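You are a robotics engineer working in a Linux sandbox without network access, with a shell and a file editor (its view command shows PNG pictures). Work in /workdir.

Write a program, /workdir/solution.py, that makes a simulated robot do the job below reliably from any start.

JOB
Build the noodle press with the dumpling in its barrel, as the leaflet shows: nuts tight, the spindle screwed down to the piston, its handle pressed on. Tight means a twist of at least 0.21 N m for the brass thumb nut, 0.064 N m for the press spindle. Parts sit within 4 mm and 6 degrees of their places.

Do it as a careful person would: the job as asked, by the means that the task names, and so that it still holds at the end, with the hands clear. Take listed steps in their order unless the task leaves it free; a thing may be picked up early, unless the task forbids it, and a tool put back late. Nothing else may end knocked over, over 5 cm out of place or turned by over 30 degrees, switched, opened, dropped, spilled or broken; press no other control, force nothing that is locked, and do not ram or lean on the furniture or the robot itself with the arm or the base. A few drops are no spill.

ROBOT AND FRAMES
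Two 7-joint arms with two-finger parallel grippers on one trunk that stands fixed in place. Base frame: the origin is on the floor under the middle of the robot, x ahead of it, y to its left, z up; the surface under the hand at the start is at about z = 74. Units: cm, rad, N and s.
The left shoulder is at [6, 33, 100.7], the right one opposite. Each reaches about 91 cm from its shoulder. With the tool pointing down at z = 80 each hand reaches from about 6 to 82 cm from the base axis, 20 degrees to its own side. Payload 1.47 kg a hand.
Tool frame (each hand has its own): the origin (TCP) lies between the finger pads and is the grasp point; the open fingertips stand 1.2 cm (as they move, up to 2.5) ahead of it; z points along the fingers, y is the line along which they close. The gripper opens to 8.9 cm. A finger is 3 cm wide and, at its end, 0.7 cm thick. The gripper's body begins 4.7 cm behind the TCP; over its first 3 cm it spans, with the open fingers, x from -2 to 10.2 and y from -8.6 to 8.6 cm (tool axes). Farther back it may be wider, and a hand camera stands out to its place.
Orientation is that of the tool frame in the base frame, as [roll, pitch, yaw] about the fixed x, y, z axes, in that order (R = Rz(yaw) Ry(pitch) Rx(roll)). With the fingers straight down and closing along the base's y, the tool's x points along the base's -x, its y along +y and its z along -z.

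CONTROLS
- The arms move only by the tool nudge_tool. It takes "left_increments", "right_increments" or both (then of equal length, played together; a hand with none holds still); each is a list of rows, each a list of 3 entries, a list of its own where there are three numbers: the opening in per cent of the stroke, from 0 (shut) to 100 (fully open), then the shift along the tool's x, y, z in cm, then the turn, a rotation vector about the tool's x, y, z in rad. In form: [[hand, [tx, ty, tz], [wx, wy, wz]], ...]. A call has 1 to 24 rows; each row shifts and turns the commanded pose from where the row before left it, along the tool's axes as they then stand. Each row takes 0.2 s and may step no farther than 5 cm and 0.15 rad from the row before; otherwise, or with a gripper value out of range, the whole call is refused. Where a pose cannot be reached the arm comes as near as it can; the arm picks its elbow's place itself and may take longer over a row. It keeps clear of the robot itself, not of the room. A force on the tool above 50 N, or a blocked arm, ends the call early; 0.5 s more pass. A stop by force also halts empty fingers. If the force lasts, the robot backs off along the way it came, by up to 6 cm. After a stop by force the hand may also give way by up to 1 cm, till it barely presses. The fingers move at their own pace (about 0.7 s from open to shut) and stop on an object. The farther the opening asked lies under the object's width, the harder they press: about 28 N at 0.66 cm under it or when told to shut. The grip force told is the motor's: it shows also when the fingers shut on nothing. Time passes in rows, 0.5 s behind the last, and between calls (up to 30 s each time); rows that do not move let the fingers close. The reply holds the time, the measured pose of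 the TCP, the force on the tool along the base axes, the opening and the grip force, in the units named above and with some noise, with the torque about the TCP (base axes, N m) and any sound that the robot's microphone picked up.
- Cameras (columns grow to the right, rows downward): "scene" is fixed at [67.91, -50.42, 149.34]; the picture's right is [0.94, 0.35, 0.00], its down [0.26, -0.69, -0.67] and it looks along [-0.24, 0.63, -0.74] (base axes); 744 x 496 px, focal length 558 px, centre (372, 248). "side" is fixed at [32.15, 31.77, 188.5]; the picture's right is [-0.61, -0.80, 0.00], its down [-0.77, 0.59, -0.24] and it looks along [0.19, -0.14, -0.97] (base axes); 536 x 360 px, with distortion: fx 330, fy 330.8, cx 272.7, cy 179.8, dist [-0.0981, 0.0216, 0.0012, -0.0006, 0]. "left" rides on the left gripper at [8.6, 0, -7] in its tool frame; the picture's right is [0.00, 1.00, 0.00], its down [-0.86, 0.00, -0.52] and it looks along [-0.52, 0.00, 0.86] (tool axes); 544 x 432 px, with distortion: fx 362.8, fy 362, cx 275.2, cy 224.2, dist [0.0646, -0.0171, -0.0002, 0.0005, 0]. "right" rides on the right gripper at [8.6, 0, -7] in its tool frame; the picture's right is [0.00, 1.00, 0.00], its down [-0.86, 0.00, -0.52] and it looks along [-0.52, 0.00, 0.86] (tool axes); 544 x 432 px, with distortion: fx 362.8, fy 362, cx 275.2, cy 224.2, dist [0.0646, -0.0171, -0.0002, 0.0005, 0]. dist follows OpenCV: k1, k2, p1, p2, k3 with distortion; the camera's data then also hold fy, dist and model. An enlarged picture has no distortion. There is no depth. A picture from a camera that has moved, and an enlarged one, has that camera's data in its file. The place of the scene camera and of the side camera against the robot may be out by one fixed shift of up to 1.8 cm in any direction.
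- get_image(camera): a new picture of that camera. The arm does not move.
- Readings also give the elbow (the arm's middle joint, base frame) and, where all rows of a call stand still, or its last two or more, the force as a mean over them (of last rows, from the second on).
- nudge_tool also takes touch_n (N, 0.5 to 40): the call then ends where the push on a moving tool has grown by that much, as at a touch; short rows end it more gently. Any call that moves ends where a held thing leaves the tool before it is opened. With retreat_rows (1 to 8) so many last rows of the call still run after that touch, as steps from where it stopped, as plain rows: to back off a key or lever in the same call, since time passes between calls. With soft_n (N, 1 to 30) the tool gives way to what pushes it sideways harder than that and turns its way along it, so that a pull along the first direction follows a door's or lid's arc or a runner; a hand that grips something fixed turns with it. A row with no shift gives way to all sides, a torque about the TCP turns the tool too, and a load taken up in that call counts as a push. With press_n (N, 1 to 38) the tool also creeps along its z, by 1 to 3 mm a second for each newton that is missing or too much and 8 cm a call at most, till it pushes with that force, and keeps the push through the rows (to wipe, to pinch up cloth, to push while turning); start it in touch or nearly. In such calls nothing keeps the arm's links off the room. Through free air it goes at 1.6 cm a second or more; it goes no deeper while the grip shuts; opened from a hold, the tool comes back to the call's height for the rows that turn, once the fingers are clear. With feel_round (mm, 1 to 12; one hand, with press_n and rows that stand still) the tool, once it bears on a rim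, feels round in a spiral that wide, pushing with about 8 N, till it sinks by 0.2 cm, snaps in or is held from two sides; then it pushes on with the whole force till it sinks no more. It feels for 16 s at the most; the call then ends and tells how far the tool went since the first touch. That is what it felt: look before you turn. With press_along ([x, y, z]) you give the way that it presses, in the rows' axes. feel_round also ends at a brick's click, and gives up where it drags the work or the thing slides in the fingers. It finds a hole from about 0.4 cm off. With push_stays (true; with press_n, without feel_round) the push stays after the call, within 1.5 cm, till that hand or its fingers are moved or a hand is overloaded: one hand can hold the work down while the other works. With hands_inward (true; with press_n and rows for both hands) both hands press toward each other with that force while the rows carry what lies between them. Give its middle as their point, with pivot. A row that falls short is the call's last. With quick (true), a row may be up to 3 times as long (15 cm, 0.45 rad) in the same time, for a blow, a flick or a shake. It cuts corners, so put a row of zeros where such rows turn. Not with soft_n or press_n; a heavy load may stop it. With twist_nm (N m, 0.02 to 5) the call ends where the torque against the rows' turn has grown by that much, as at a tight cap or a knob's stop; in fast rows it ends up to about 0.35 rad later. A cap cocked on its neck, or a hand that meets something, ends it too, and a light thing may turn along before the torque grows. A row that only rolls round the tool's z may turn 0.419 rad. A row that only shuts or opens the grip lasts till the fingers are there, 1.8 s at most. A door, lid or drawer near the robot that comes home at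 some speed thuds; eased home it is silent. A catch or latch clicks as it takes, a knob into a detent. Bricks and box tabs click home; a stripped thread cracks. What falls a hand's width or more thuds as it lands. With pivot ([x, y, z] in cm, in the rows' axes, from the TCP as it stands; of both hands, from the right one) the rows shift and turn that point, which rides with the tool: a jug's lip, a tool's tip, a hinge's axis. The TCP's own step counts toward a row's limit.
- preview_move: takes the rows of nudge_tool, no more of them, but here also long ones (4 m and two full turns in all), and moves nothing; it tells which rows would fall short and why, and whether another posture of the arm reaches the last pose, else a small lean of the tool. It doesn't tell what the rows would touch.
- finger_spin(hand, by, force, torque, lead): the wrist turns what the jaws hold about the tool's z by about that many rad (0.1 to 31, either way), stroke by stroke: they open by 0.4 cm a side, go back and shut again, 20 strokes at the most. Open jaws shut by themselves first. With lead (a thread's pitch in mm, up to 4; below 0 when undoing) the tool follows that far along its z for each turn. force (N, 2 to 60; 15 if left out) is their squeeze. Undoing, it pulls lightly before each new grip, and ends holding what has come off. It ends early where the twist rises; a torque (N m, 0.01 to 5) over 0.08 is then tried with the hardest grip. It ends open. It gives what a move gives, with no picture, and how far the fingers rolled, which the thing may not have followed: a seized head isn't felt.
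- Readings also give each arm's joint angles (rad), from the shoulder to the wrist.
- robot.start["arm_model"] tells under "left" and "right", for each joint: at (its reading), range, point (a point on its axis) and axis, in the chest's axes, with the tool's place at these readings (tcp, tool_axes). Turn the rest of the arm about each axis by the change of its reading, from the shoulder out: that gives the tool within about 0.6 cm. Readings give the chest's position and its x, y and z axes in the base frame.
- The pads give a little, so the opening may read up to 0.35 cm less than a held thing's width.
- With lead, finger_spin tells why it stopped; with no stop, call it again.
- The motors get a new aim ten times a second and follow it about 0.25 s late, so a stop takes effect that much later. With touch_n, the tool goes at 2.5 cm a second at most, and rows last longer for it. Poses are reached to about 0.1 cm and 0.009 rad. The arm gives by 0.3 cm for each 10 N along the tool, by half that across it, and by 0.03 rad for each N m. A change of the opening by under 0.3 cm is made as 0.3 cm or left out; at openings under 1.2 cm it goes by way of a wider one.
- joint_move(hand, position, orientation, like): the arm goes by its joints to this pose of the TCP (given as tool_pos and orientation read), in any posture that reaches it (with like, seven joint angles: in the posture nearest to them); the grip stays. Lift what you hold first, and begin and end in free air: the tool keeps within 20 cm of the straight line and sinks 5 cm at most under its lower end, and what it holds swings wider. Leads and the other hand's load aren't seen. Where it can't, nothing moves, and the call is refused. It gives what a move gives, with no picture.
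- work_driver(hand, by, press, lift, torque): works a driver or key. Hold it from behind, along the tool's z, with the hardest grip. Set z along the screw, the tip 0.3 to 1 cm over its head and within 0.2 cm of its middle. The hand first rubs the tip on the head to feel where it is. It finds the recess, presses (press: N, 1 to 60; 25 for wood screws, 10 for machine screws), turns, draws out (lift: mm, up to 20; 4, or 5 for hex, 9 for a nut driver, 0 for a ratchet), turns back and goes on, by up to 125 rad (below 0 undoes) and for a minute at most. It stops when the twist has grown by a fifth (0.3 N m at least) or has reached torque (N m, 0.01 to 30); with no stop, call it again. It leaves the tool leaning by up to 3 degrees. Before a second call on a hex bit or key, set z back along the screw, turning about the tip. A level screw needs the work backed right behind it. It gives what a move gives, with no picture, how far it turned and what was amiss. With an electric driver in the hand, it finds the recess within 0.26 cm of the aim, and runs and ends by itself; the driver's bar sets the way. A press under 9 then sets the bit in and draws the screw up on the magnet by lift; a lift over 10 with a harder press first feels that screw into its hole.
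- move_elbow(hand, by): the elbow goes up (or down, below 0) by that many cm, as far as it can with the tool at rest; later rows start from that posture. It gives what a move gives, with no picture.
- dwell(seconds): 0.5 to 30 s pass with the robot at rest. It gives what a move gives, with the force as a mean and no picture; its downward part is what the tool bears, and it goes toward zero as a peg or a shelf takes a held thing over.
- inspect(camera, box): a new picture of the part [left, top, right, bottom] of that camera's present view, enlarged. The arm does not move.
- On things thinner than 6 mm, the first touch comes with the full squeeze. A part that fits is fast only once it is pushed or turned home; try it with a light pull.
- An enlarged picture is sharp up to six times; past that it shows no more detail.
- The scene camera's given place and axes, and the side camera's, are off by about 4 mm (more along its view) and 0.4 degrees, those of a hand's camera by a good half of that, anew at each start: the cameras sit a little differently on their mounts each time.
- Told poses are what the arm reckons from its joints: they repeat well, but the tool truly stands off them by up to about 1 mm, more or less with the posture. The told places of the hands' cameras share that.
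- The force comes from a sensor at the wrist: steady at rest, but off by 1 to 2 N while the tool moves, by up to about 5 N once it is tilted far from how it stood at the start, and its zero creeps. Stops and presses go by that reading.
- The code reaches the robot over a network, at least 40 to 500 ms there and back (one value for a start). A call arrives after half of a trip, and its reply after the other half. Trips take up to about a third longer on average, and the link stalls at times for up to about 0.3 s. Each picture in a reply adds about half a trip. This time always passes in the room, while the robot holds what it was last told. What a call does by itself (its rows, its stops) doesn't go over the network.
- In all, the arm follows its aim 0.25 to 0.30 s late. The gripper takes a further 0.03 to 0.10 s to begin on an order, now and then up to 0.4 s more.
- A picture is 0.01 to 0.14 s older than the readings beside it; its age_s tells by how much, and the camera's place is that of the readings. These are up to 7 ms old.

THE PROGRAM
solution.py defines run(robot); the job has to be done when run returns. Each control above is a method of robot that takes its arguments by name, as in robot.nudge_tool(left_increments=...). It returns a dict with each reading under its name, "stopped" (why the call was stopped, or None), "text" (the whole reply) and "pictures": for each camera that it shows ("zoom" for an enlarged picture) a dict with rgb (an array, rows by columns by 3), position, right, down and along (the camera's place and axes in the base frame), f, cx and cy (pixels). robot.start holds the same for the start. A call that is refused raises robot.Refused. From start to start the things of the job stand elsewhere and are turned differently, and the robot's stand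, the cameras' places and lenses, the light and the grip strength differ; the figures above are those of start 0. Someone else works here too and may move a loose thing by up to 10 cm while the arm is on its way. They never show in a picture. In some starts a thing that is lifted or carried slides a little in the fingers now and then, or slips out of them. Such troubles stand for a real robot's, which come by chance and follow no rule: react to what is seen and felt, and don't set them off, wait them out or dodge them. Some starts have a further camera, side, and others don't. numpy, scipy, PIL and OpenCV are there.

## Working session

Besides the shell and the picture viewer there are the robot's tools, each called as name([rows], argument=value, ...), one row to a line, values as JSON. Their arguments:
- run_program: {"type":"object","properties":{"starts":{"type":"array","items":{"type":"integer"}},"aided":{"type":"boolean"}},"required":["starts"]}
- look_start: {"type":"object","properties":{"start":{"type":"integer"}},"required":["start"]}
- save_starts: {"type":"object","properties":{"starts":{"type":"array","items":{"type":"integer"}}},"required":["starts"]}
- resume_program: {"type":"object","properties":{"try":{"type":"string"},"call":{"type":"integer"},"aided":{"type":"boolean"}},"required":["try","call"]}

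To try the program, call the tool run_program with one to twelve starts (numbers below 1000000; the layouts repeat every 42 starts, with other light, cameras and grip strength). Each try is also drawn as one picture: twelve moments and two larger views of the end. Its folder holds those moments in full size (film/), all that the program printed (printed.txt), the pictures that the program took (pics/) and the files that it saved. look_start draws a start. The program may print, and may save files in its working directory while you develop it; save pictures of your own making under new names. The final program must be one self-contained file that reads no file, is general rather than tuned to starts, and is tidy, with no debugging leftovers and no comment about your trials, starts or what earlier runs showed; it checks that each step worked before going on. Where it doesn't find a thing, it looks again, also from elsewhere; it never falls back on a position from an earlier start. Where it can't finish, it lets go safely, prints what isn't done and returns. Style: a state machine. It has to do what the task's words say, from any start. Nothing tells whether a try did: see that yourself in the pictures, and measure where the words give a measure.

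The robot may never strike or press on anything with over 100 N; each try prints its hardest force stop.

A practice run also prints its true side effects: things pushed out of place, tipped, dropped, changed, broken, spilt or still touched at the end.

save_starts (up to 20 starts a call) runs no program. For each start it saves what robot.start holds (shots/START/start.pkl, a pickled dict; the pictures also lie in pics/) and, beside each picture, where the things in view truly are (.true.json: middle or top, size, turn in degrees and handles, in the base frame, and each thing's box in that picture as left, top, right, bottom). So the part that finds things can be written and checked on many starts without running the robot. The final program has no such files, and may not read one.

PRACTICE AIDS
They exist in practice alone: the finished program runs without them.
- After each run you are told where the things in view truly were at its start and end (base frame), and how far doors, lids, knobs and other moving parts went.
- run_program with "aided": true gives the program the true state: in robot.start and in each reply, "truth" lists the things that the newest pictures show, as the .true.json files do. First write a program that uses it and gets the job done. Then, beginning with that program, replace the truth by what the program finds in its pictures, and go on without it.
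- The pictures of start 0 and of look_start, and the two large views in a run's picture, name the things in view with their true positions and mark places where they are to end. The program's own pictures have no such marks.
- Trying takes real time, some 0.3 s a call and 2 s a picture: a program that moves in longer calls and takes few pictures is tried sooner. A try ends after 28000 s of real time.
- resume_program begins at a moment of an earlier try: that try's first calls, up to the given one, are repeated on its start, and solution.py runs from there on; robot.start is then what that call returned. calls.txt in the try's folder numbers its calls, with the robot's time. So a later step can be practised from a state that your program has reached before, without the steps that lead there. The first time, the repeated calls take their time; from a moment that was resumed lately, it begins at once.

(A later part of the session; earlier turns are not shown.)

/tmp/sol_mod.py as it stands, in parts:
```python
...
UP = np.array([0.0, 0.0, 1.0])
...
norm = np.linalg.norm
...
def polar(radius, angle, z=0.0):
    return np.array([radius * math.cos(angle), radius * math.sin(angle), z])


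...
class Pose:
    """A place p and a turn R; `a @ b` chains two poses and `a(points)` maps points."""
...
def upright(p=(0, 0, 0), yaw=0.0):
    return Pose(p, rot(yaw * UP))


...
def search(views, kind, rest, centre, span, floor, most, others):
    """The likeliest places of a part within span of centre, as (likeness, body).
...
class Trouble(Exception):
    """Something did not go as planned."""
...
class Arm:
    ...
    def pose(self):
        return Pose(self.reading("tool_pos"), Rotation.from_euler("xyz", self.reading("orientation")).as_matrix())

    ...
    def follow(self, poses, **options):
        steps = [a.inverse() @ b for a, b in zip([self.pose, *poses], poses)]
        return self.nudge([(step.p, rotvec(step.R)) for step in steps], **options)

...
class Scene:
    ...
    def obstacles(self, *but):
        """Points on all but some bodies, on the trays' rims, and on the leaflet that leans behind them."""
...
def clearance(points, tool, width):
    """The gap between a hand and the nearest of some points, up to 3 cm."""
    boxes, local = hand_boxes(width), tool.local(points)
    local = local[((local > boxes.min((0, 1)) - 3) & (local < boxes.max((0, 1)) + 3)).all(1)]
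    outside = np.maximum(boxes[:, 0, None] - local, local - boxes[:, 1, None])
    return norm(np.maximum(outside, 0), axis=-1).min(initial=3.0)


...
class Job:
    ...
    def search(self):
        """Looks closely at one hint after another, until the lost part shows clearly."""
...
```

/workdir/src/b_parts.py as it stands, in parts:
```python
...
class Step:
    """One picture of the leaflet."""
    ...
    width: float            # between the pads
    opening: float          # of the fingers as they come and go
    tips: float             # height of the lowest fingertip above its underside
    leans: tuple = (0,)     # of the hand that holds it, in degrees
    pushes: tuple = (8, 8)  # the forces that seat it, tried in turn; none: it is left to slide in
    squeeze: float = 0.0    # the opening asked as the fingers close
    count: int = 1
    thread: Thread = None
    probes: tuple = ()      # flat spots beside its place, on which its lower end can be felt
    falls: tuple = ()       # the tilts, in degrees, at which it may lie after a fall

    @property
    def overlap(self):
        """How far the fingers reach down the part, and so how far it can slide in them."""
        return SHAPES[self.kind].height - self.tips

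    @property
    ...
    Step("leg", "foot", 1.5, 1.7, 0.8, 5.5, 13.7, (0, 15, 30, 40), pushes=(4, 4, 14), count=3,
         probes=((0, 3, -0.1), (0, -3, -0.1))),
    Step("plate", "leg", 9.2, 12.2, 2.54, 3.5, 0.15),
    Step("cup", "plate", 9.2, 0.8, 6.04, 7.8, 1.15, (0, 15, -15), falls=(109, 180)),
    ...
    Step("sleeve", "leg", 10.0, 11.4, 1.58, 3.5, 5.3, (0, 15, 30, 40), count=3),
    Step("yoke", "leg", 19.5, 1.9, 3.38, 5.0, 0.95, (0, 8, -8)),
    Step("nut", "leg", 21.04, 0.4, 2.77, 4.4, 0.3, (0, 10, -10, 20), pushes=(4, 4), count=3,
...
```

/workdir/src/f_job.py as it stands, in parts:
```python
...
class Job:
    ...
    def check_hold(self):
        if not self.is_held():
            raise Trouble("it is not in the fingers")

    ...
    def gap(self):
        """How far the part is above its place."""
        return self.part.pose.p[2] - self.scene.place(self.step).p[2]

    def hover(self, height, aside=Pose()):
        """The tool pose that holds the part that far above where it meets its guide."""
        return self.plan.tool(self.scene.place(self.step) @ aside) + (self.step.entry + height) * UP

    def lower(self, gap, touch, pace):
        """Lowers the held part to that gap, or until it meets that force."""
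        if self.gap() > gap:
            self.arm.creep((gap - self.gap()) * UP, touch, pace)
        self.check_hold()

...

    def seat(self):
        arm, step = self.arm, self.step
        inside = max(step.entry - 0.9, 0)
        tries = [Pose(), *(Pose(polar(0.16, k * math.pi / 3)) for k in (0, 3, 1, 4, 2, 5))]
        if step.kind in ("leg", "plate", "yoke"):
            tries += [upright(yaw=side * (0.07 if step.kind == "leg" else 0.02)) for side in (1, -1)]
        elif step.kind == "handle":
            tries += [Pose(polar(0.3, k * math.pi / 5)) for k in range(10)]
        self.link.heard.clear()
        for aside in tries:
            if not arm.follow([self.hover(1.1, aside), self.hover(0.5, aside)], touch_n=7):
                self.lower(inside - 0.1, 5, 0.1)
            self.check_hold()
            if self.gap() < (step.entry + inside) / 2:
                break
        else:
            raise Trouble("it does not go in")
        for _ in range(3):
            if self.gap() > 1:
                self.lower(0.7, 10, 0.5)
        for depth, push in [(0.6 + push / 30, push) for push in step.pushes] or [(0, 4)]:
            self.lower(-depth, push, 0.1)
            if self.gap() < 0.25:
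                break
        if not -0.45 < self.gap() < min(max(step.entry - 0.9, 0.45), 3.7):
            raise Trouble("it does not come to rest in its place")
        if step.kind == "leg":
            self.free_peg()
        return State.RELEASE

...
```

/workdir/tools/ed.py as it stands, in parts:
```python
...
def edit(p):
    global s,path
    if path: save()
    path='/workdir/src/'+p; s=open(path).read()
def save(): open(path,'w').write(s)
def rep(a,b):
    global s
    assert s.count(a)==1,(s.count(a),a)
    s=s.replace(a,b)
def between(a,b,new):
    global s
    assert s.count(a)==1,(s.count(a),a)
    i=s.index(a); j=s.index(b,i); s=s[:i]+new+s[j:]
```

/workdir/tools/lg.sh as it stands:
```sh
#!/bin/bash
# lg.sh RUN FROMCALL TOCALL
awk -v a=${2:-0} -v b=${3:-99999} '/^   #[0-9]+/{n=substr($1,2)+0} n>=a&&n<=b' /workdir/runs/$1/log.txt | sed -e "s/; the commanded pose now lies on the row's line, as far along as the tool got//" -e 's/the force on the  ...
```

View /workdir/runs/053_start117/film.png

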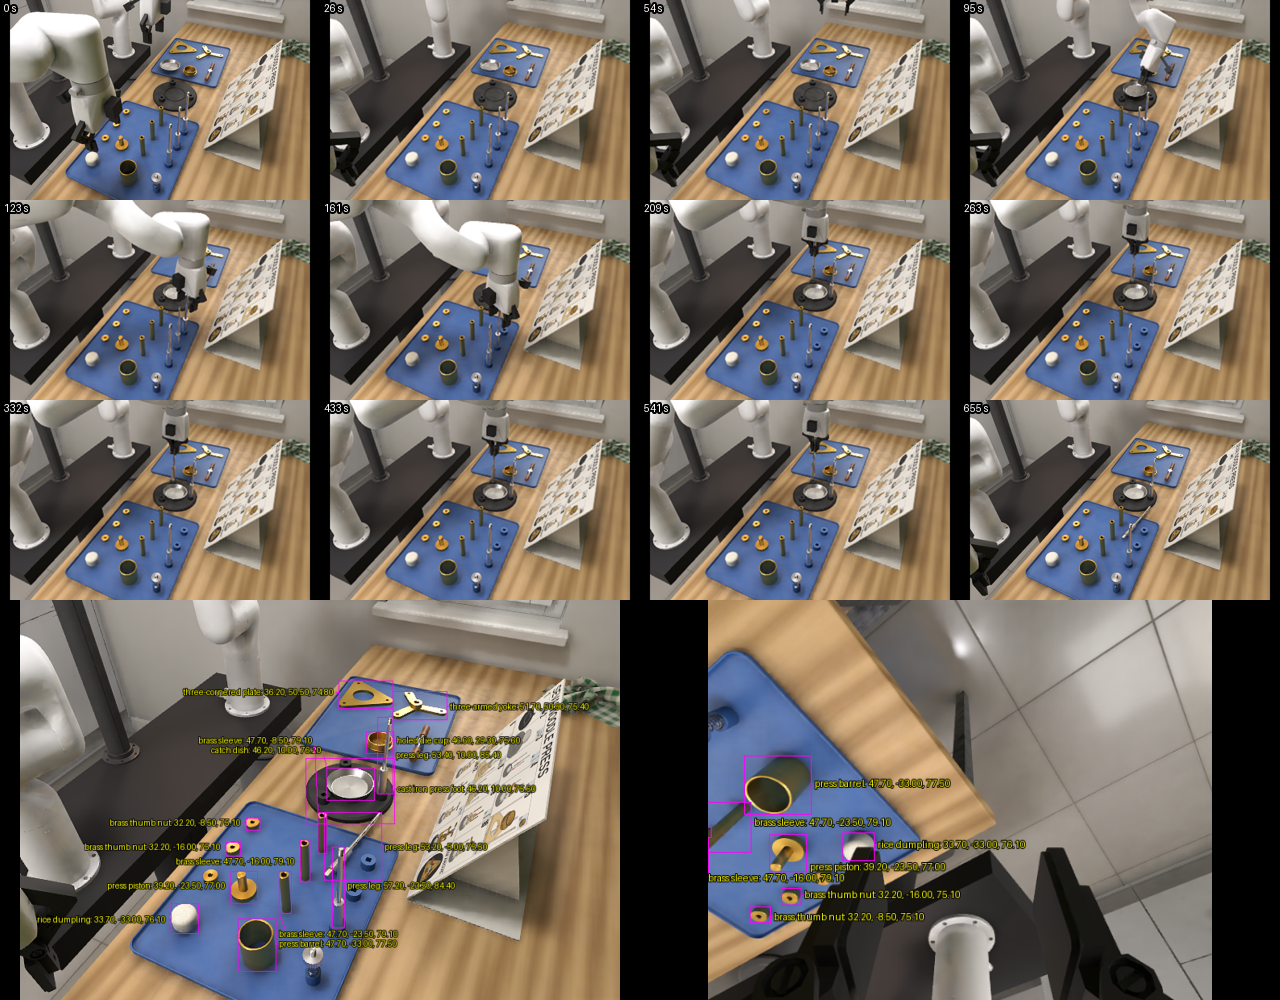

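```bash
cd /workdir && python3 - <<'E'
import glob,re,os,collections,numpy as np
errs=[]
for d in sorted(glob.glob('runs/0[345]*')):
    r=int(os.path.basename(d)[:3])
    if r not in (32,33,34,41,47,51,52,53) or not os.path.exists(d+'/log.txt'): continue
    st=['']; zs=[]; plan=''; yaw=None; true=None; w=[]
    for l in open(d+'/log.txt'):
        if re.match(r'^[A-Z_]+ ',l) and not l.startswith('TROUBLE'):
            if st[0]=='SEAT' and st[1]=='leg':
                e=None if true is None else round((true-yaw+45+90)%90-45,1)
                if e is not None: errs.append((e,len(zs)))
                if len(zs)>1 and not (r==53 and d.endswith('117') and int(st[3])>140): print(os.path.basename(d),st[3],plan,'yawerr',e,'z',np.round(np.array(zs)-max(zs),2).tolist(),set(w))
            st=l.split(); 
            if st[0]=='SEAT': zs=[]; w=[]
            if st[0]=='REACH': plan=' '.join(st[6:]); true=None
        m=re.match(r'\s+track leg .* yaw (\S+)',l)
        if m and st[0]=='ALIGN': yaw=float(m.group(1))
        m=re.match(r'\s+TRUE press leg \[.*?\] (\S+)',l)
        if m and st[0]=='ALIGN': true=float(m.group(1))
        m=re.search(r"nudge \d+ \{'touch_n': 5\} p\[([^\]]*)\].* w(\S+)",l)
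        if m and st[0]=='SEAT': zs.append(float(m.group(1).split()[2])); w.append(m.group(2))
print(len(errs), sorted(collections.Counter(round(e) for e,n in errs).items()))
print([(e,n) for e,n in errs if abs(e)>1.6])
E
```

```text
032_start12 59 left lean 15 facing 315->315 yawerr 0.0 z [-0.22, -0.11, 0.0, -0.2, -0.21, -0.21] {'as'}
032_start12 83 left lean 15 facing 315->315 yawerr 3.7 z [-0.29, -0.3, 0.0, -0.01, -0.98] {'as', '0.76'}
041_start29 80 right lean 15 facing 330->330 yawerr 3.2 z [0.0, -0.02, -0.85] {'as', '0.8'}
041_start30 79 left lean 0 facing 300->210 yawerr 1.9 z [-0.28, 0.0, -0.3, -1.27] {'as', '0.79'}
041_start32 99 left lean 15 facing 330->150 yawerr 0.2 z [-0.12, 0.0, -0.01, -1.0] {'as', '0.8'}
041_start38 101 right lean 15 facing 345->165 yawerr 0.9 z [-0.03, 0.0, -0.03, -0.02, -0.03, -0.02, -0.04, -0.04, -0.03] {'as'}
051_start4 90 left lean 0 facing 300->30 yawerr 13.7 z [-0.01, -0.02, 0.0, -0.01, -0.02, -0.03, -0.03, -0.06, -0.05] {'as'}
051_start4 116 left lean 0 facing 300->30 yawerr 14.1 z [-0.02, 0.0, -0.01, -0.02, -0.01, -0.01, -0.05, -0.04, -0.03] {'as'}
051_start4 142 left lean 0 facing 300->30 yawerr 14.8 z [-0.04, -0.04, -0.04, 0.0, -0.02, -0.03, -0.04, -0.03, -0.06] {'as'}
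051_start4 168 left lean 0 facing 300->30 yawerr 14.0 z [-0.01, -0.02, 0.0, -0.03, -0.02, -0.06, -0.06, -0.05, -0.06] {'as'}
052_start98 60 left lean 15 facing 330->330 yawerr None z [-0.25, -0.24, -0.27, 0.0, -0.26, -0.25, -0.26, -0.22, -0.96] {'as', '0.8'}
053_start112 83 right lean 0 facing 60->330 yawerr None z [-0.3, -0.27, -0.01, -0.01, -0.02, 0.0, -0.04, -0.26, -1.01] {'as', '0.81'}
053_start117 81 right lean 0 facing 60->330 yawerr None z [-0.22, -0.21, -0.21, 0.0, -0.22, -0.21, 0.0, -0.24, -0.2] {'as'}
053_start117 109 right lean 0 facing 60->330 yawerr None z [-0.24, -0.23, 0.0, -0.04, -0.02, -0.01, -0.02, -0.03, -0.02] {'as'}
053_start117 137 right lean 0 facing 60->330 yawerr None z [-0.21, -0.01, -0.01, -0.01, 0.0, -0.02, -0.2, -0.25, -0.2] {'as'}
053_start119 122 right lean 0 facing 0->180 yawerr None z [-0.28, -0.34, 0.0, -0.93] {'as', '0.79'}
105 [(-1, 2), (0, 91), (1, 4), (2, 2), (3, 1), (4, 1), (14, 3), (15, 1)]
[(3.7, 5), (3.2, 3), (1.9, 4), (2.0, 1), (13.7, 9), (14.1, 9), (14.8, 9), (14.0, 9)]
```

```bash
cd /workdir && cat /tmp/v.py; ls runs/053_start117/pics | sed -n 1,60p | tr '\n' ' '; sed -n 1,40p runs/053_start117/log.txt | cut -c1-170 | grep -v "#"
```

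```text
from vis import *
run=sys.argv[1]; ns=list(map(int,sys.argv[2:])); L=looks(run); ims=[]
for n in ns:
    job,arm,v=getlook(L[n]); ims.append(draw(v,job.scene.loose+job.scene.press,k=1.2))
sheet(ims,3,'/tmp/o.png')
000_left.json 000_left.png 000_right.json 000_right.png 000_scene.json 000_scene.png 000_side.json 000_side.png 008_right.json 008_right.png 012_left.json 012_left.png 014_left.json 014_left.png 018_right.json 018_right.png 022_right.json 022_right.png 025_right.json 025_right.png 029_left.json 029_left.png 033_left.json 033_left.png 036_left.json 036_left.png 040_left.json 040_left.png 042_left.json 042_left.png 049_left.json 049_left.png 052_left.json 052_left.png 058_left.json 058_left.png 060_left.json 060_left.png 066_right.json 066_right.png 068_right.json 068_right.png 074_right.json 074_right.png 078_right.json 078_right.png 085_right.json 085_right.png 087_right.json 087_right.png 091_right.json 091_right.png 093_right.json 093_right.png 099_right.json 099_right.png 103_right.json 103_right.png 132_right.json 132_right.png SURVEY dish call 0 t 0 
mounts [[-0.046, 0.028, -0.159, 0.0, 0.004, -0.006], [0.051, -0.356, 0.029, -0.001, -0.003, 0.003]]
    barrel [ 47.59 -33.05  74.4 ] 0.0
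    dumpling [ 33.58 -33.1   74.4 ] 0.0
    nut [ 32.03 -23.57  74.4 ] 0.0
    nut [ 32.04 -16.07  74.4 ] 0.0
    piston [ 39.05 -23.54  74.4 ] 0.0
    nut [32.01 -8.56 74.4 ] 0.0
    plate [34.36 50.4  74.4 ] 1.8
    cup [46.51 29.25 74.4 ] 0.0
    dish [35.47 29.97 74.4 ] 0.0
    yoke [49.84 50.87 74.4 ] 1.7
    sleeve [ 47.59 -23.51  74.4 ] 0.0
```

```bash
cd /workdir && for a in "051_start4 76 92" "041_start29 66 84" "041_start30 66 82"; do echo "== $a"; bash tools/lg.sh $a | grep -v "track foot" | cut -c1-150; done
```

```text
== 051_start4 76 92
 TRUE press leg [62.2, 6.5, 84.4] -90.0 0 [74.5, 94.4]
 track leg d[-0. 0.03 0.] r[0. 0. 0.] -> [62.13 6.59 74.5] yaw 0.0 like 0.63
GRASP leg call 76 t 185 
 #77 [189.7] L nudge 19 {touch_n: 7} p[62.16 6.59 90.8] f[0.2 -0.2 0.7] t[0.05 0.02 0.01] w5.49 g0.1 q[0.49 1.42 -0.43] 
 #78 [191.1] L nudge 1 p[62.15 6.55 90.82] f[0.2 -0.3 0.5] t[0.06 0.02 0.01] w0.81 g28.8 q[0.49 1.43 -0.43] 
 #79 [192.9] L nudge 5 p[62.16 6.54 94.23] f[0.1 -0.2 -0.9] t[0.04 -0.01 0.] w0.81 g27.4 q[0.5 1.36 -0.45] 
ALIGN leg call 79 t 193 
 #80 [196.6] L nudge 14 p[57.22 21.04 97.06] f[0. 0. -1.] t[0.01 -0.01 0.01] w0.81 g28.3 q[0.25 1.8 0.79] 
 TRUE press leg [57.4, 21.1, 87.4] 1.0 0 [77.5, 97.4]
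 track leg d[0. 0. 0.] r[0. 0. 0.] -> [57.2 21.06 80.74] yaw 90.1 like 0.00
 #82 [201.9] L nudge 17 {touch_n: 7} p[58.5 25.18 95.03] f[0.2 0.1 0.4] t[0.11 -0.11 0.01] w0.75 g27.6 q[0.21 1.82 0.71] stopped in row 17 : TOUCH
TROUBLE the left hand fell short: stopped in row 17 : TOUCH
RECOVER leg call 82 t 202 
 #83 [203.3] L nudge 3 p[58.38 25.14 97.] f[0. -0.2 -1.] t[0.06 -0.03 0.01] w0.75 g27.6 q[0.21 1.79 0.7] 
GAUGE leg call 83 t 203 
 #84 [204.7] L nudge 3 p[58.39 28.12 96.74] f[0.3 -0.2 -1.] t[0.06 0. 0.02] w0.75 g28.0 q[0.18 1.8 0.64] 
 #85 [209.6] L nudge 24 {touch_n: 5} p[58.45 28.1 94.86] f[0.1 -0.2 0.8] t[0.06 -0.03 0.01] w0.75 g27.5 q[0.18 1.83 0.64] stopped in row 20 : TOUCH
 #86 [210.8] L nudge 2 p[58.35 28.05 100.06] f[0. -0.4 -1.4] t[0.09 -0.04 0.02] w0.75 g27.6 q[0.18 1.73 0.64] 
ALIGN leg call 86 t 211 
 #87 [212.4] L nudge 4 p[57.19 20.97 100.08] f[0. -0.2 -1.] t[0.05 -0.03 0.02] w0.75 g28.4 q[0.24 1.74 0.78] 
 TRUE press leg [56.4, 20.5, 90.6] 14.0 7 [80.5, 100.6]
 track leg d[-1.36 -0.62 -0.01] r[-0.7 1.69 -0.01] -> [55.93 20.37 80.61] yaw 89.8 like 0.32
 jump leg [-1.36 -0.62 -0.01] in ALIGN (call 88)
 #89 [218.0] L nudge 19 {touch_n: 7} p[59.1 25.54 97.62] f[0.1 -0.2 -1.] t[0.05 -0.01 0.02] w0.75 g28.3 q[0.19 1.78 0.71] 
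 TRUE press leg [58.6, 25.2, 88.0] 14.0 6 [78.0, 98.1]
 track leg d[0.04 0.03 0.] r[0.33 -0.3 0.01] -> [58.33 25.24 78.12] yaw 90.3 like 0.27
SEAT leg call 90 t 218 
 #91 [220.2] L nudge 2 {touch_n: 7} p[59. 25.38 97.24] f[-0.1 0.1 -1.] t[0. -0.04 0.01] w0.75 g28.0 q[0.2 1.79 0.69] 
 #92 [223.1] L nudge 16 {touch_n: 5} p[59.08 25.37 96.69] f[0.1 0. 0.8] t[0.06 -0.06 0.01] w0.75 g28.2 q[0.2 1.8 0.69] stopped in row 10 : TOUCH
== 041_start29 66 84
 TRUE press leg [63.4, 10.0, 85.4] 0.0 0 [75.5, 95.4]
 #67 [166.9] R nudge 5 p[60.55 8.07 109.45] f[0.4 -0.4 0.6] t[0.05 0.08 0.03] w2.99 g0.0 q[0.57 1.46 0.16] 
 TRUE press leg [63.4, 10.0, 85.4] 0.0 0 [75.5, 95.4]
 track leg d[0.05 0.23 -0.11] r[0.88 -0.17 0.] -> [63.37 10.23 75.39] yaw -0.6 like 0.61
CHOOSE leg call 68 t 167 
REACH leg call 68 t 167 right lean 15 facing 330->330 
 #69 [169.7] R nudge 1 p[60.58 8.09 109.41] f[0.4 0. 0.2] t[0.01 0.05 0.] w2.99 g0.2 q[0.56 1.45 0.16] 
 #70 [173.1] R nudge 13 p[65.16 -14.66 102.33] f[0. -0.2 0.3] t[0.04 0.01 -0.01] w2.99 g0.1 q[0.25 1.46 1.02] 
 TRUE press leg [67.2, -16.0, 84.4] -90.0 0 [74.5, 94.4]
 track leg d[-0.04 -0.01 0.] r[0. 0. 0.] -> [67.2 -15.93 74.5] yaw 0.0 like 0.54
 #72 [174.8] R nudge 3 p[65.02 -14.69 99.34] f[0.1 -0.4 -0.2] t[0.06 0.02 0.] w2.99 g0.0 q[0.24 1.55 1.05] 
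 TRUE press leg [67.2, -16.0, 84.4] -90.0 0 [74.5, 94.4]
 track leg d[0.01 -0.03 0.] r[0. 0. 0.] -> [67.21 -15.96 74.5] yaw 0.0 like 0.56
GRASP leg call 73 t 175 
 #74 [179.7] R nudge 19 {touch_n: 7} p[66.94 -15.84 90.99] f[-0.2 -0.4 0.1] t[0.06 -0.01 0.01] w2.99 g0.0 q[0.25 1.61 1.09] 
 #75 [181.4] R nudge 1 p[66.95 -15.85 91.01] f[0.3 0.3 0.2] t[0.08 -0.02 0.] w0.8 g28.2 q[0.25 1.61 1.09] 
 #76 [183.1] R nudge 5 p[66.93 -15.79 94.57] f[0.1 -0.3 -1.5] t[0.06 0.02 0.] w0.8 g27.8 q[0.26 1.56 1.06] 
ALIGN leg call 76 t 183 
 #77 [187.3] R nudge 17 p[49.5 16. 97.19] f[0.3 0.2 -1.2] t[-0.05 0.04 0.02] w0.8 g27.7 q[0.81 1.43 -0.57] 
 TRUE press leg [49.6, 16.3, 90.6] 32.0 1 [80.6, 100.5]
 track leg d[-0.06 0.11 0.02] r[0.15 0.12 0.] -> [49.5 16.48 80.7] yaw 119.4 like 0.60
 #79 [191.6] R nudge 14 {touch_n: 7} p[52.55 15.93 94.63] f[0.4 -0.2 -1.5] t[0.02 0.05 0.02] w0.8 g27.8 q[0.76 1.33 -0.61] 
 TRUE press leg [52.6, 16.2, 88.0] 33.0 0 [78.1, 98.0]
 track leg d[0. 0.01 0.] r[0.03 -0.12 0.] -> [52.57 16.26 78.14] yaw 119.8 like 0.58
SEAT leg call 80 t 192 
 #81 [193.8] R nudge 2 {touch_n: 7} p[52.73 16. 94.17] f[0.5 0. -1.6] t[-0.01 0.05 0.01] w0.8 g27.4 q[0.76 1.32 -0.61] 
 #82 [196.8] R nudge 15 {touch_n: 5} p[52.62 16.06 93.48] f[-0.1 0.4 0.] t[0.04 0.11 0.] w0.8 g27.1 q[0.76 1.34 -0.61] stopped in row 12 : TOUCH
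 #83 [198.3] R nudge 2 {touch_n: 7} p[52.51 16.11 94.21] f[0.3 0.1 -1.3] t[-0.02 0.04 0.01] w0.8 g27.8 q[0.75 1.32 -0.6] 
 #84 [201.7] R nudge 16 {touch_n: 5} p[52.52 16.22 93.46] f[0.4 0.3 0.2] t[0.02 0.03 -0.02] w0.8 g28.1 q[0.75 1.33 -0.6] stopped in row 13 : TOUCH
== 041_start30 66 82
 #66 [162.7] L nudge 5 p[54.74 25.39 109.83] f[0.2 -0.3 0.2] t[0.05 0.03 0.01] w2.99 g0.1 q[0.01 1.84 0.82] 
 TRUE press leg [54.6, 25.3, 85.4] -1.0 0 [75.5, 95.4]
 track leg d[-0.04 0.04 -0.03] r[0.09 0.32 0.] -> [54.5 25.37 75.47] yaw -0.9 like 0.62
CHOOSE leg call 67 t 163 
REACH leg call 67 t 163 left lean 0 facing 300->210 
 #68 [165.7] L nudge 1 p[54.74 25.4 109.83] f[0.2 -0.3 0.2] t[0.04 0.03 0.02] w2.99 g0.0 q[0.01 1.83 0.82] 
 #69 [169.6] L nudge 16 p[57.19 -1.03 102.34] f[-0.3 0.2 0.] t[-0.04 -0.03 0.] w2.99 g0.1 q[0.24 1.19 -0.4] 
 TRUE press leg [57.2, -1.0, 84.4] -90.0 0 [74.5, 94.4]
 track leg d[-0.09 0.04 0.] r[0. 0. 0.] -> [57.12 -0.9 74.5] yaw 0.0 like 0.44
 #71 [171.4] L nudge 3 p[57.15 -0.77 99.35] f[0. -0.2 0.] t[0.04 0. 0.] w2.99 g0.1 q[0.23 1.29 -0.4] 
 TRUE press leg [57.2, -1.0, 84.4] -90.0 0 [74.5, 94.4]
 track leg d[0.02 -0.06 0.] r[0. 0. 0.] -> [57.14 -0.96 74.5] yaw 0.0 like 0.45
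GRASP leg call 72 t 171 
 #73 [176.3] L nudge 19 {touch_n: 7} p[57.17 -1.01 90.82] f[0.3 -0.2 -0.2] t[0.03 0.04 0.] w2.99 g0.1 q[0.23 1.48 -0.38] 
 #74 [177.7] L nudge 1 p[57.16 -1.01 90.83] f[0.4 -0.4 -0.1] t[0.05 0.06 0.] w0.79 g28.1 q[0.23 1.48 -0.38] 
 #75 [179.4] L nudge 5 p[57.15 -1. 94.33] f[0.3 0.1 -2.] t[-0.01 0.04 -0.01] w0.79 g28.1 q[0.23 1.42 -0.39] 
ALIGN leg call 75 t 179 
 #76 [182.7] L nudge 12 p[39.79 30.63 97.02] f[0.1 0. -1.9] t[0. 0.02 0.] w0.79 g28.0 q[-0.02 2.47 -0.46] 
 TRUE press leg [39.8, 30.6, 90.6] -59.0 0 [80.6, 100.5]
 track leg d[-0. -0. -0.] r[-0.05 0.03 -0.] -> [39.74 30.72 80.69] yaw 29.2 like 0.60
 #78 [187.6] L nudge 17 {touch_n: 7} p[43.85 31.65 94.44] f[0.6 -0.1 -1.9] t[0.02 0.1 0.] w0.79 g27.5 q[-0.04 2.4 -0.49] 
 TRUE press leg [43.8, 31.7, 88.0] -59.0 0 [78.0, 97.9]
 track leg d[0.02 0.01 -0.] r[-0.09 -0.2 0.] -> [43.8 31.74 78.11] yaw 29.1 like 0.53
SEAT leg call 79 t 188 
 #80 [189.6] L nudge 2 {touch_n: 7} p[43.92 31.63 93.98] f[0.3 -0.3 -2.] t[0.04 0.06 -0.01] w0.79 g28.3 q[-0.04 2.41 -0.48] 
 #81 [192.5] L nudge 15 {touch_n: 5} p[43.97 31.6 93.35] f[0.2 -0.3 -0.1] t[0.02 0.05 -0.02] w0.79 g27.9 q[-0.04 2.42 -0.48] stopped in row 11 : TOUCH
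 #82 [194.0] L nudge 2 {touch_n: 7} p[43.67 31.81 93.99] f[0.4 -0.1 -1.8] t[0.01 0.05 0.] w0.79 g27.7 q[-0.04 2.41 -0.5] 
```

```bash
cd /workdir && cat > tools/seats.py <<'E'
import glob,re,os,collections,sys,numpy as np
for r in sys.argv[1:]:
  T=collections.defaultdict(list)
  for d in sorted(glob.glob(f'/workdir/runs/{r}_*')):
    st=['']; n=0
    for l in open(d+'/log.txt'):
        if re.match(r'^[A-Z_]+ ',l) and not l.startswith('TROUBLE'):
            if st[0]=='SEAT': T[st[1]].append(n)
            st=l.split(); n=0
        if st[0]=='SEAT' and re.search(r"nudge \d+ \{'touch_n': 7\}",l): n+=1
  print(r,' | '.join(f"{k} {len(v)}: {sorted(x for x in v if x>1)}" for k,v in T.items()))
E
python3 tools/seats.py 041 047 052 053; for a in "053_start116 522 556" "053_start110 552 566"; do echo "== $a"; bash tools/lg.sh $a | cut -c1-150; done
```

```text
041 dish 12: [] | leg 39: [3, 4, 4, 9] | plate 12: [] | cup 13: [3, 3, 3, 6, 6, 7] | barrel 11: [3, 3, 4] | dumpling 10: [] | piston 10: [3, 3] | sleeve 30: [3] | yoke 10: [] | nut 30: [] | spindle 10: [3, 3] | handle 10: [4, 4, 4, 12]
047 dish 12: [] | leg 36: [] | plate 12: [3] | cup 12: [3, 3, 3, 3, 4, 5, 6] | barrel 12: [4] | dumpling 13: [] | piston 12: [3, 3] | sleeve 36: [] | yoke 12: [] | nut 34: [3, 3] | spindle 11: [3, 5] | handle 11: [3, 3, 4, 4, 4, 4, 4, 6]
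052 dish 12: [] | leg 33: [9] | plate 10: [] | cup 10: [3, 3, 3, 6] | barrel 10: [3, 3] | dumpling 10: [] | piston 10: [3, 3, 3] | sleeve 30: [2, 2, 3, 3, 3] | yoke 10: [] | nut 30: [3, 3] | spindle 10: [] | handle 11: [3, 4, 17]
053 dish 12: [] | leg 42: [4, 9, 9, 9, 9, 9, 9, 9, 9, 9] | plate 11: [] | cup 11: [3, 3, 3, 3] | barrel 11: [3, 6] | dumpling 11: [] | piston 11: [3, 3] | sleeve 33: [] | yoke 11: [] | nut 33: [4] | spindle 12: [3, 3, 5, 7] | handle 11: [3, 4]
== 053_start116 522 556
 #522 [1095.6] L nudge 1 p[47.62 23.93 100.62] f[-0.2 0. -0.5] t[-0.04 -0.06 -0.01] w4.45 g0.0 q[0.39 2.1 2.4] 
 #523 [1101.1] L nudge 24 p[59.82 -8.78 91.81] f[-0.2 0. -0.1] t[-0.05 -0.04 -0.01] w4.45 g0.1 q[0.75 1.4 0.45] 
 #524 [1102.5] L nudge 3 p[60.9 -11.46 91.02] f[-0.3 0.1 -0.3] t[-0.05 -0.06 0.] w4.45 g0.0 q[0.78 1.28 0.21] 
 track spindle d[0.04 0.04 0.] r[0. 0. 0.] -> [62.29 -12.91 74.5] yaw 0.0 like 0.67
 #526 [1104.5] L nudge 3 p[60.82 -11.43 88.07] f[-0.2 0.2 -0.3] t[-0.07 -0.06 -0.02] w4.45 g0.0 q[0.79 1.33 0.23] 
 track spindle d[-0.01 -0.05 0.] r[0. 0. 0.] -> [62.28 -12.96 74.5] yaw 0.0 like 0.63
GRASP spindle call 527 t 1104 
 #528 [1108.7] L nudge 15 {touch_n: 7} p[62.17 -12.77 81.38] f[-0.2 0.1 -0.3] t[-0.05 -0.05 0.] w4.45 g0.1 q[0.7 1.24 0.24] 
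 #529 [1110.0] L nudge 1 p[62.15 -12.78 81.38] f[-0.2 0.2 -0.2] t[-0.07 -0.09 0.] w2.89 g27.5 q[0.7 1.24 0.25] 
 #530 [1111.8] L nudge 5 p[62.2 -12.79 84.94] f[-0.3 0.2 -1.8] t[-0.07 -0.07 -0.01] w2.89 g27.5 q[0.72 1.22 0.22] 
ALIGN spindle call 530 t 1112 
 #531 [1115.6] L nudge 15 p[51.08 27.12 107.85] f[-0.2 0.2 -2.] t[-0.05 -0.08 -0.01] w2.89 g28.0 q[0.67 2.09 -0.06] 
 track spindle d[0. 0. 0.] r[0. 0. 0.] -> [51.28 27.15 100.97] yaw 44.9 like 0.00
 track foot+ d[0.02 -0.01 -0.] r[0. 0. -0.04] -> [51.28 30.13 74.] yaw -0.1 like 0.63
 fit yoke d[-0.01 0.02 -0.] r[0. 0. 0.] -> [51.25 30.12 93.5] top [51.25 30.12 95.45] yaw -0.0 like 0.6
 #533 [1121.6] L nudge 18 {touch_n: 7} p[51.05 30. 103.21] f[2.3 -1.4 -3.] t[-0.08 0.02 -0.02] w2.89 g27.8 q[0.63 2.22 -0.13] 
 track spindle d[0. 0. 0.] r[0. 0. 0.] -> [51.25 30.04 96.33] yaw 44.7 like 0.00
 track foot+ d[-0.06 -0.06 -0.] r[0. 0. -0.52] -> [51.22 30.08 74.] yaw -0.6 like 0.63
 fit yoke d[-0.01 0.02 -0.] r[0. 0. 0.] -> [51.18 30.09 93.5] top [51.18 30.09 95.45] yaw -0.5 like 0.57
SEAT spindle call 534 t 1122 
 #535 [1124.5] L nudge 2 {touch_n: 7} p[51.05 30. 103.21] f[1.8 -1.7 1.9] t[-0.07 0.01 -0.04] w2.89 g27.7 q[0.63 2.22 -0.13] 
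 #536 [1126.1] L nudge 19 {touch_n: 5} p[51.05 30.01 103.21] f[1.7 -1.6 -1.2] t[-0.06 -0.17 -0.03] w2.89 g27.3 q[0.63 2.23 -0.13] stopped in row 4 : T
 #537 [1127.3] L nudge 2 {touch_n: 7} p[51.05 30.02 103.2] f[0.3 -4. 3.3] t[0.03 0.01 -0.02] w2.89 g27.9 q[0.62 2.22 -0.14] 
 #538 [1129.0] L nudge 19 {touch_n: 5} p[51.05 30.01 103.2] f[1.8 -1.9 -0.5] t[-0.05 -0.07 0.] w2.89 g27.9 q[0.62 2.22 -0.14] stopped in row 5 : TOUCH
 #539 [1130.2] L nudge 2 {touch_n: 7} p[50.91 30.04 103.21] f[4. -4.1 2.8] t[0.01 -0.09 -0.01] w2.89 g27.4 q[0.62 2.23 -0.14] 
 #540 [1132.0] L nudge 19 {touch_n: 5} p[51.02 30.02 103.19] f[1.5 -0.7 -0.3] t[-0.05 -0.02 0.] w2.89 g27.4 q[0.62 2.23 -0.13] stopped in row 5 : TOUC
 #541 [1133.2] L nudge 2 {touch_n: 7} p[51.02 30.03 103.19] f[0.1 -3.7 4.2] t[-0.09 0.02 -0.01] w2.89 g28.1 q[0.61 2.23 -0.14] 
 #542 [1134.9] L nudge 19 {touch_n: 5} p[51.01 30.03 103.19] f[-0.1 -2.6 0.4] t[-0.09 -0.06 -0.01] w2.89 g27.8 q[0.61 2.23 -0.14] stopped in row 5 : T
 #543 [1136.1] L nudge 2 {touch_n: 7} p[51.01 30.01 103.19] f[2.9 -2. 3.7] t[-0.27 -0.07 -0.02] w2.89 g28.0 q[0.61 2.23 -0.13] 
 #544 [1137.7] L nudge 19 {touch_n: 5} p[51.02 30.02 103.19] f[2.6 -2.1 -0.4] t[0.02 -0.03 -0.02] w2.89 g28.3 q[0.61 2.22 -0.12] stopped in row 4 : TO
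 #545 [1138.9] L nudge 2 {touch_n: 7} p[50.97 30.01 103.23] f[3.9 -5.4 2.8] t[-0.14 -0.18 -0.03] w2.89 g28.2 q[0.61 2.23 -0.13] 
 #546 [1140.7] L nudge 19 {touch_n: 5} p[51.02 29.99 103.22] f[2.2 -1.1 -0.3] t[-0.03 0.01 -0.02] w2.89 g28.1 q[0.61 2.23 -0.13] stopped in row 5 : TO
 #547 [1141.9] L nudge 2 {touch_n: 7} p[51.02 30.01 103.18] f[1.2 0.3 4.] t[-0.04 0.05 -0.04] w2.89 g27.3 q[0.61 2.23 -0.13] 
 #548 [1143.6] L nudge 19 {touch_n: 5} p[51.02 30.01 103.18] f[0.1 -0.2 0.2] t[-0.07 -0.08 -0.02] w2.89 g28.6 q[0.61 2.23 -0.13] stopped in row 5 : TO
TROUBLE it does not go in
RECOVER spindle call 548 t 1144 
 #549 [1145.2] L nudge 4 p[50.97 29.99 105.9] f[-0.1 0.1 -1.8] t[-0.05 -0.04 -0.02] w2.89 g28.1 q[0.59 2.16 -0.12] 
GAUGE spindle call 549 t 1145 
 #550 [1146.7] L nudge 4 p[54.15 30.01 105.74] f[-0.1 0.2 -1.7] t[-0.07 -0.04 -0.01] w2.89 g27.4 q[0.62 2.06 -0.08] 
 #551 [1152.5] L nudge 24 {touch_n: 5} p[54.24 30.04 103.21] f[-0.3 0.3 -0.1] t[-0.05 -0.05 -0.01] w2.89 g27.8 q[0.63 2.12 -0.07] stopped in row 24 : 
 #552 [1153.6] L nudge 2 p[54.14 30.04 107.84] f[-0.2 0.3 -1.8] t[-0.07 -0.07 -0.02] w2.89 g28.0 q[0.6 2.01 -0.07] 
ALIGN spindle call 552 t 1154 
 #553 [1155.3] L nudge 4 p[50.92 27.03 109.91] f[-0.2 0.3 -1.8] t[-0.06 -0.07 -0.02] w2.89 g27.8 q[0.59 2.04 -0.04] 
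 track spindle d[0.02 0.15 -0.02] r[0.07 -0.53 0.01] -> [51.22 27.18 100.98] yaw 44.7 like 0.55
 track foot+ d[0.04 0.09 -0.] r[0. 0. 0.52] -> [51.25 30.17 74.] yaw -0.1 like 0.65
 fit yoke d[0.02 -0.01 0.] r[0. 0. 0.01] -> [51.23 30.17 93.5] top [51.23 30.17 95.45] yaw -0.0 like 0.61
 #555 [1162.2] L nudge 22 {touch_n: 7} p[51.01 29.98 105.42] f[-0.3 0.2 -1.6] t[-0.05 -0.07 -0.01] w2.89 g27.6 q[0.55 2.16 -0.1] 
 track spindle d[-0.01 -0.03 -0.01] r[0.1 0.22 -0.] -> [51.18 30.1 96.48] yaw 44.8 like 0.53
 track foot+ d[-0.02 -0.01 -0.] r[0. 0. 0.31] -> [51.23 30.16 74.] yaw 0.2 like 0.68
 fit yoke d[0.01 -0.01 -0.] r[0. 0. -0.] -> [51.22 30.15 93.5] top [51.22 30.15 95.45] yaw 0.3 like 0.59
SEAT spindle call 556 t 1162 
== 053_start110 552 566
 #552 [1204.8] L nudge 15 {touch_n: 7} p[62.23 -17.93 81.47] f[-0.9 -0.7 0.] t[0.09 -0.13 0.04] w4.72 g0.1 q[0.41 0.97 0.12] 
 #553 [1206.2] L nudge 1 p[62.15 -18.01 81.47] f[-0.5 -0.7 -0.1] t[0.09 -0.08 0.03] w2.88 g27.9 q[0.4 0.98 0.13] 
 #554 [1208.0] L nudge 5 p[62.19 -17.94 84.95] f[-0.2 -1.1 -1.5] t[0.15 -0.03 0.03] w2.88 g27.8 q[0.46 0.95 0.14] 
ALIGN spindle call 554 t 1208 
 #555 [1212.4] L nudge 17 p[48.3 25.95 107.94] f[-0.8 -1.4 -1.7] t[0.18 -0.14 0.05] w2.88 g27.8 q[0.24 2.17 -0.21] 
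 track spindle d[-0.19 -0.06 -0.03] r[0.46 1.63 0.] -> [48.38 25.86 100.94] yaw 29.6 like 0.56
 track foot+ d[0.16 -0.17 -0.] r[0. 0. -0.25] -> [51.35 24.88 74.] yaw -0.4 like 0.73
 fit yoke d[0. -0.02 -0.] r[0. 0. -0.] -> [51.35 24.83 93.5] top [51.35 24.83 95.45] yaw -0.4 like 0.67
 #557 [1218.6] L nudge 18 {touch_n: 7} p[51.03 24.92 103.42] f[-1. -1.1 -1.9] t[0.15 -0.15 0.06] w2.88 g27.7 q[0.27 2.24 -0.2] 
 track spindle d[-0.03 0.09 -0.03] r[0.07 -0.16 0.] -> [51.27 24.87 96.39] yaw 29.6 like 0.51
 track foot+ d[-0.01 0.04 -0.] r[0. 0. 0.14] -> [51.35 24.92 74.] yaw -0.3 like 0.72
 fit yoke d[-0. -0.01 -0.] r[0. 0. -0.] -> [51.34 24.86 93.5] top [51.34 24.86 95.45] yaw -0.2 like 0.55
SEAT spindle call 558 t 1219 
 #559 [1221.7] L nudge 2 {touch_n: 7} p[51.1 24.83 103.02] f[-0.9 -1.4 -1.7] t[0.18 -0.13 0.06] w2.88 g28.0 q[0.27 2.24 -0.19] 
 #560 [1224.4] L nudge 15 {touch_n: 5} p[51.11 24.91 102.38] f[-0.8 -1.3 -1.9] t[0.17 -0.13 0.05] w2.88 g27.8 q[0.27 2.26 -0.2] stopped in row 10 : TO
 #561 [1226.0] L nudge 2 {touch_n: 7} p[51.32 24.9 103.01] f[-0.4 -0.9 -1.5] t[0.13 -0.06 0.04] w2.88 g27.5 q[0.27 2.24 -0.18] 
 #562 [1228.8] L nudge 15 {touch_n: 5} p[51.3 24.89 102.54] f[-0.6 -1.4 -0.2] t[0.16 -0.14 0.06] w2.88 g27.6 q[0.27 2.25 -0.18] stopped in row 10 : TO
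 #563 [1230.3] L nudge 2 {touch_n: 7} p[50.96 24.93 103.09] f[-0.8 -1.3 -1.7] t[0.17 -0.13 0.06] w2.88 g28.2 q[0.26 2.24 -0.2] 
 #564 [1234.3] L nudge 16 {touch_n: 5} p[50.9 24.96 101.59] f[1.8 0.6 0.] t[0.24 -0.26 0.06] w2.88 g28.2 q[0.27 2.29 -0.2] 
 #565 [1236.2] L nudge 10 {touch_n: 4} p[51.04 24.95 101.36] f[4.7 -1. -2.2] t[0.28 -0.15 0.07] w2.88 g28.1 q[0.27 2.28 -0.2] stopped in row 5 : TOUCH
 gap -0.02
RELEASE spindle call 565 t 1236 
 #566 [1238.8] L nudge 6 p[49.02 25.45 107.99] f[-0.7 -1.2 -0.3] t[0.16 -0.12 0.06] w4.61 g0.1 q[0.23 2.17 -0.2] 
CHECK spindle call 566 t 1239 
```

```bash
cd /workdir && PYTHONPATH=tools:$PYTHONPATH python3 - <<'E'
from ed import *
edit('b_parts.py')
rep('''    probes: tuple = ()      # flat''','''    turns: tuple = ()       # how far it is turned either way, in that order, where it does not go in
    probes: tuple = ()      # flat''')
rep('''         probes=((0, 3, -0.1), (0, -3, -0.1))),
    Step("plate", "leg", 9.2, 12.2, 2.54, 3.5, 0.15),''','''         turns=np.arange(0.07, math.pi / 4, 0.07), probes=((0, 3, -0.1), (0, -3, -0.1))),
    Step("plate", "leg", 9.2, 12.2, 2.54, 3.5, 0.15, turns=(0.02,)),''')
rep('''0.95, (0, 8, -8)),''','''0.95, (0, 8, -8), turns=(0.02,)),''')
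save()
edit('f_job.py')
between('    def seat(self):','        for _ in range(3):\n            if self.gap() > 1:','''    def has_entered(self):
        return self.gap() < self.step.entry - min(self.step.entry, 0.9) / 2

    def feel_way(self, asides):
        """Tries the held part at poses beside its place until it goes in; returns the one where it sank the most."""
        arm, best = self.arm, (math.inf, None)
        for aside in asides:
            over = self.hover(1.1, aside)
            lifted = arm.pose + (over.p[2] - arm.pose.p[2]) * UP
            if not arm.follow([lifted, *arm.between(lifted, over), self.hover(0.5, aside)], touch_n=7):
                self.lower(max(self.step.entry - 0.9, 0) - 0.1, 5, 0.1)
            self.check_hold()
            best = min(best, (self.gap() + 0.6 * norm(aside.p), aside), key=first)
            if self.has_entered():
                break
        return best[1]

    def seat(self):
        arm, step = self.arm, self.step
        shifts = [Pose(), *(Pose(polar(0.16, k * math.pi / 3)) for k in (0, 3, 1, 4, 2, 5))]
        if step.kind == "handle":
            shifts += [Pose(polar(0.3, k * math.pi / 5)) for k in range(10)]
        self.link.heard.clear()
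        nearest, points = self.feel_way(shifts), self.scene.obstacles(self.part)
        if not self.has_entered():
            turned = [nearest @ upright(yaw=side * turn) for turn in step.turns for side in (-1, 1)]
            self.feel_way(aside for aside in turned if clearance(points, self.hover(0, aside), arm.width) > 0.3)
        if not self.has_entered():
            raise Trouble("it does not go in")
''')
save()
E
grep -n "def seat" -A 32 src/f_job.py; cat tools/ed.py; python3 tools/build.py resume=053_start117:81:SEAT stop=CHOOSE:14 max=3
```

```text
306:    def seat(self):
307-        arm, step = self.arm, self.step
308-        shifts = [Pose(), *(Pose(polar(0.16, k * math.pi / 3)) for k in (0, 3, 1, 4, 2, 5))]
309-        if step.kind == "handle":
310-            shifts += [Pose(polar(0.3, k * math.pi / 5)) for k in range(10)]
311-        self.link.heard.clear()
312-        nearest, points = self.feel_way(shifts), self.scene.obstacles(self.part)
313-        if not self.has_entered():
314-            turned = [nearest @ upright(yaw=side * turn) for turn in step.turns for side in (-1, 1)]
315-            self.feel_way(aside for aside in turned if clearance(points, self.hover(0, aside), arm.width) > 0.3)
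316-        if not self.has_entered():
317-            raise Trouble("it does not go in")
318-        for _ in range(3):
319-            if self.gap() > 1:
320-                self.lower(0.7, 10, 0.5)
321-        for depth, push in [(0.6 + push / 30, push) for push in step.pushes] or [(0, 4)]:
322-            self.lower(-depth, push, 0.1)
323-            if self.gap() < 0.25:
324-                break
325-        if not -0.45 < self.gap() < min(max(step.entry - 0.9, 0.45), 3.7):
326-            raise Trouble("it does not come to rest in its place")
327-        if step.kind == "leg":
328-            self.free_peg()
329-        return State.RELEASE
330-
331-    def free_peg(self):
332-        """Turns a leg's square peg to one end of its play and back to the middle, where it does not bind."""
333-        arm, axis = self.arm, upright(self.part.pose.p)
334-        arm.follow([axis @ upright(-0.2 * UP, angle) @ axis.inverse() @ arm.pose
335-                    for angle in (0, 0.1, 0.1, 0.043, 0.043, 0.043)])
336-
337-    def release(self):
338-        scene, part = self.scene, self.part
s=path=None
def edit(p):
    global s,path
    if path: save()
    path='/workdir/src/'+p; s=open(path).read()
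def save(): open(path,'w').write(s)
def rep(a,b):
    global s
    assert s.count(a)==1,(s.count(a),a)
    s=s.replace(a,b)
def between(a,b,new):
    global s
    assert s.count(a)==1,(s.count(a),a)
    i=s.index(a); j=s.index(b,i); s=s[:i]+new+s[j:]
resume /workdir/runs/053_start117 (81, 'SEAT', 'leg')
1953 lines
```

```bash
cd /workdir && sed -i 's/turns=np.arange(0.07, math.pi \/ 4, 0.07)/turns=tuple(np.arange(0.07, math.pi \/ 4, 0.07))/' src/b_parts.py && python3 tools/build.py resume=053_start117:81:SEAT stop=CHOOSE:14 max=3
```

```text
resume /workdir/runs/053_start117 (81, 'SEAT', 'leg')
1953 lines
```

resume_program(try="053_start117", call=81, aided=true)

```text
start 117: the program ran to its end; ended at 289 s after 53 calls; force stops 0; side effects: none; picture: runs/054_start117/film.png
truly, at the start (base frame, cm): cast iron press foot middle [46.2, 10.0, 75.6], turned -90.0 degrees; catch dish middle [35.6, 29.9, 75.2], turned -88.0 degrees; three-cornered plate middle [36.2, 50.5, 74.8], turned -88.0 degrees; three-armed yoke middle [51.7, 50.9, 75.4], turned -88.0 degrees; press leg middle [57.2, -8.5, 84.4], turned -90.0 degrees; brass sleeve middle [47.7, -8.5, 79.1], turned -90.0 degrees; press leg middle [57.2, -16.0, 84.4], turned -90.0 degrees; brass sleeve middle [47.7, -16.0, 79.1], turned -90.0 degrees; press leg middle [57.2, -23.5, 84.4], turned -90.0 degrees; brass sleeve middle [47.7, -23.5, 79.1], turned -90.0 degrees; holed die cup middle [46.6, 29.3, 75.6], turned -88.0 degrees; press barrel middle [47.7, -33.0, 77.5], turned -90.0 degrees; rice dumpling middle [33.7, -33.0, 76.1], turned -90.0 degrees; press piston middle [39.2, -23.5, 77.0], turned -90.0 degrees; brass thumb nut middle [32.2, -8.5, 75.1], turned -90.0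 degrees; brass thumb nut middle [32.2, -16.0, 75.1], turned -90.0 degrees
truly, at the end (base frame, cm): cast iron press foot middle [46.2, 10.0, 75.6], turned -90.0 degrees; catch dish middle [46.2, 10.0, 76.2], turned -88.0 degrees; three-cornered plate middle [36.2, 50.5, 74.8], turned -88.0 degrees; three-armed yoke middle [51.7, 50.9, 75.4], turned -88.0 degrees; press leg middle [53.4, 10.0, 85.4], turned -91.0 degrees; brass sleeve middle [47.7, -8.5, 79.1], turned -90.0 degrees; press leg middle [42.6, 16.2, 85.4], turned -61.0 degrees; brass sleeve middle [47.7, -16.0, 79.1], turned -90.0 degrees; press leg middle [42.6, 3.8, 85.4], turned -31.0 degrees; brass sleeve middle [47.7, -23.5, 79.1], turned -90.0 degrees; holed die cup middle [46.6, 29.3, 75.6], turned -88.0 degrees; press barrel middle [47.7, -33.0, 77.5], turned -90.0 degrees; rice dumpling middle [33.7, -33.0, 76.1], turned -90.0 degrees; press piston middle [39.2, -23.5, 77.0], turned -90.0 degrees; brass thumb nut middle [32.2, -8.5, 75.1], turned -90.0 degrees; brass thumb nut middle [32.2, -16.0, 75.1], turned -90.0 degrees
  long seat leg (call 109)
The noodle press is built.
clock 289.1 calls 134 left to do 14
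```

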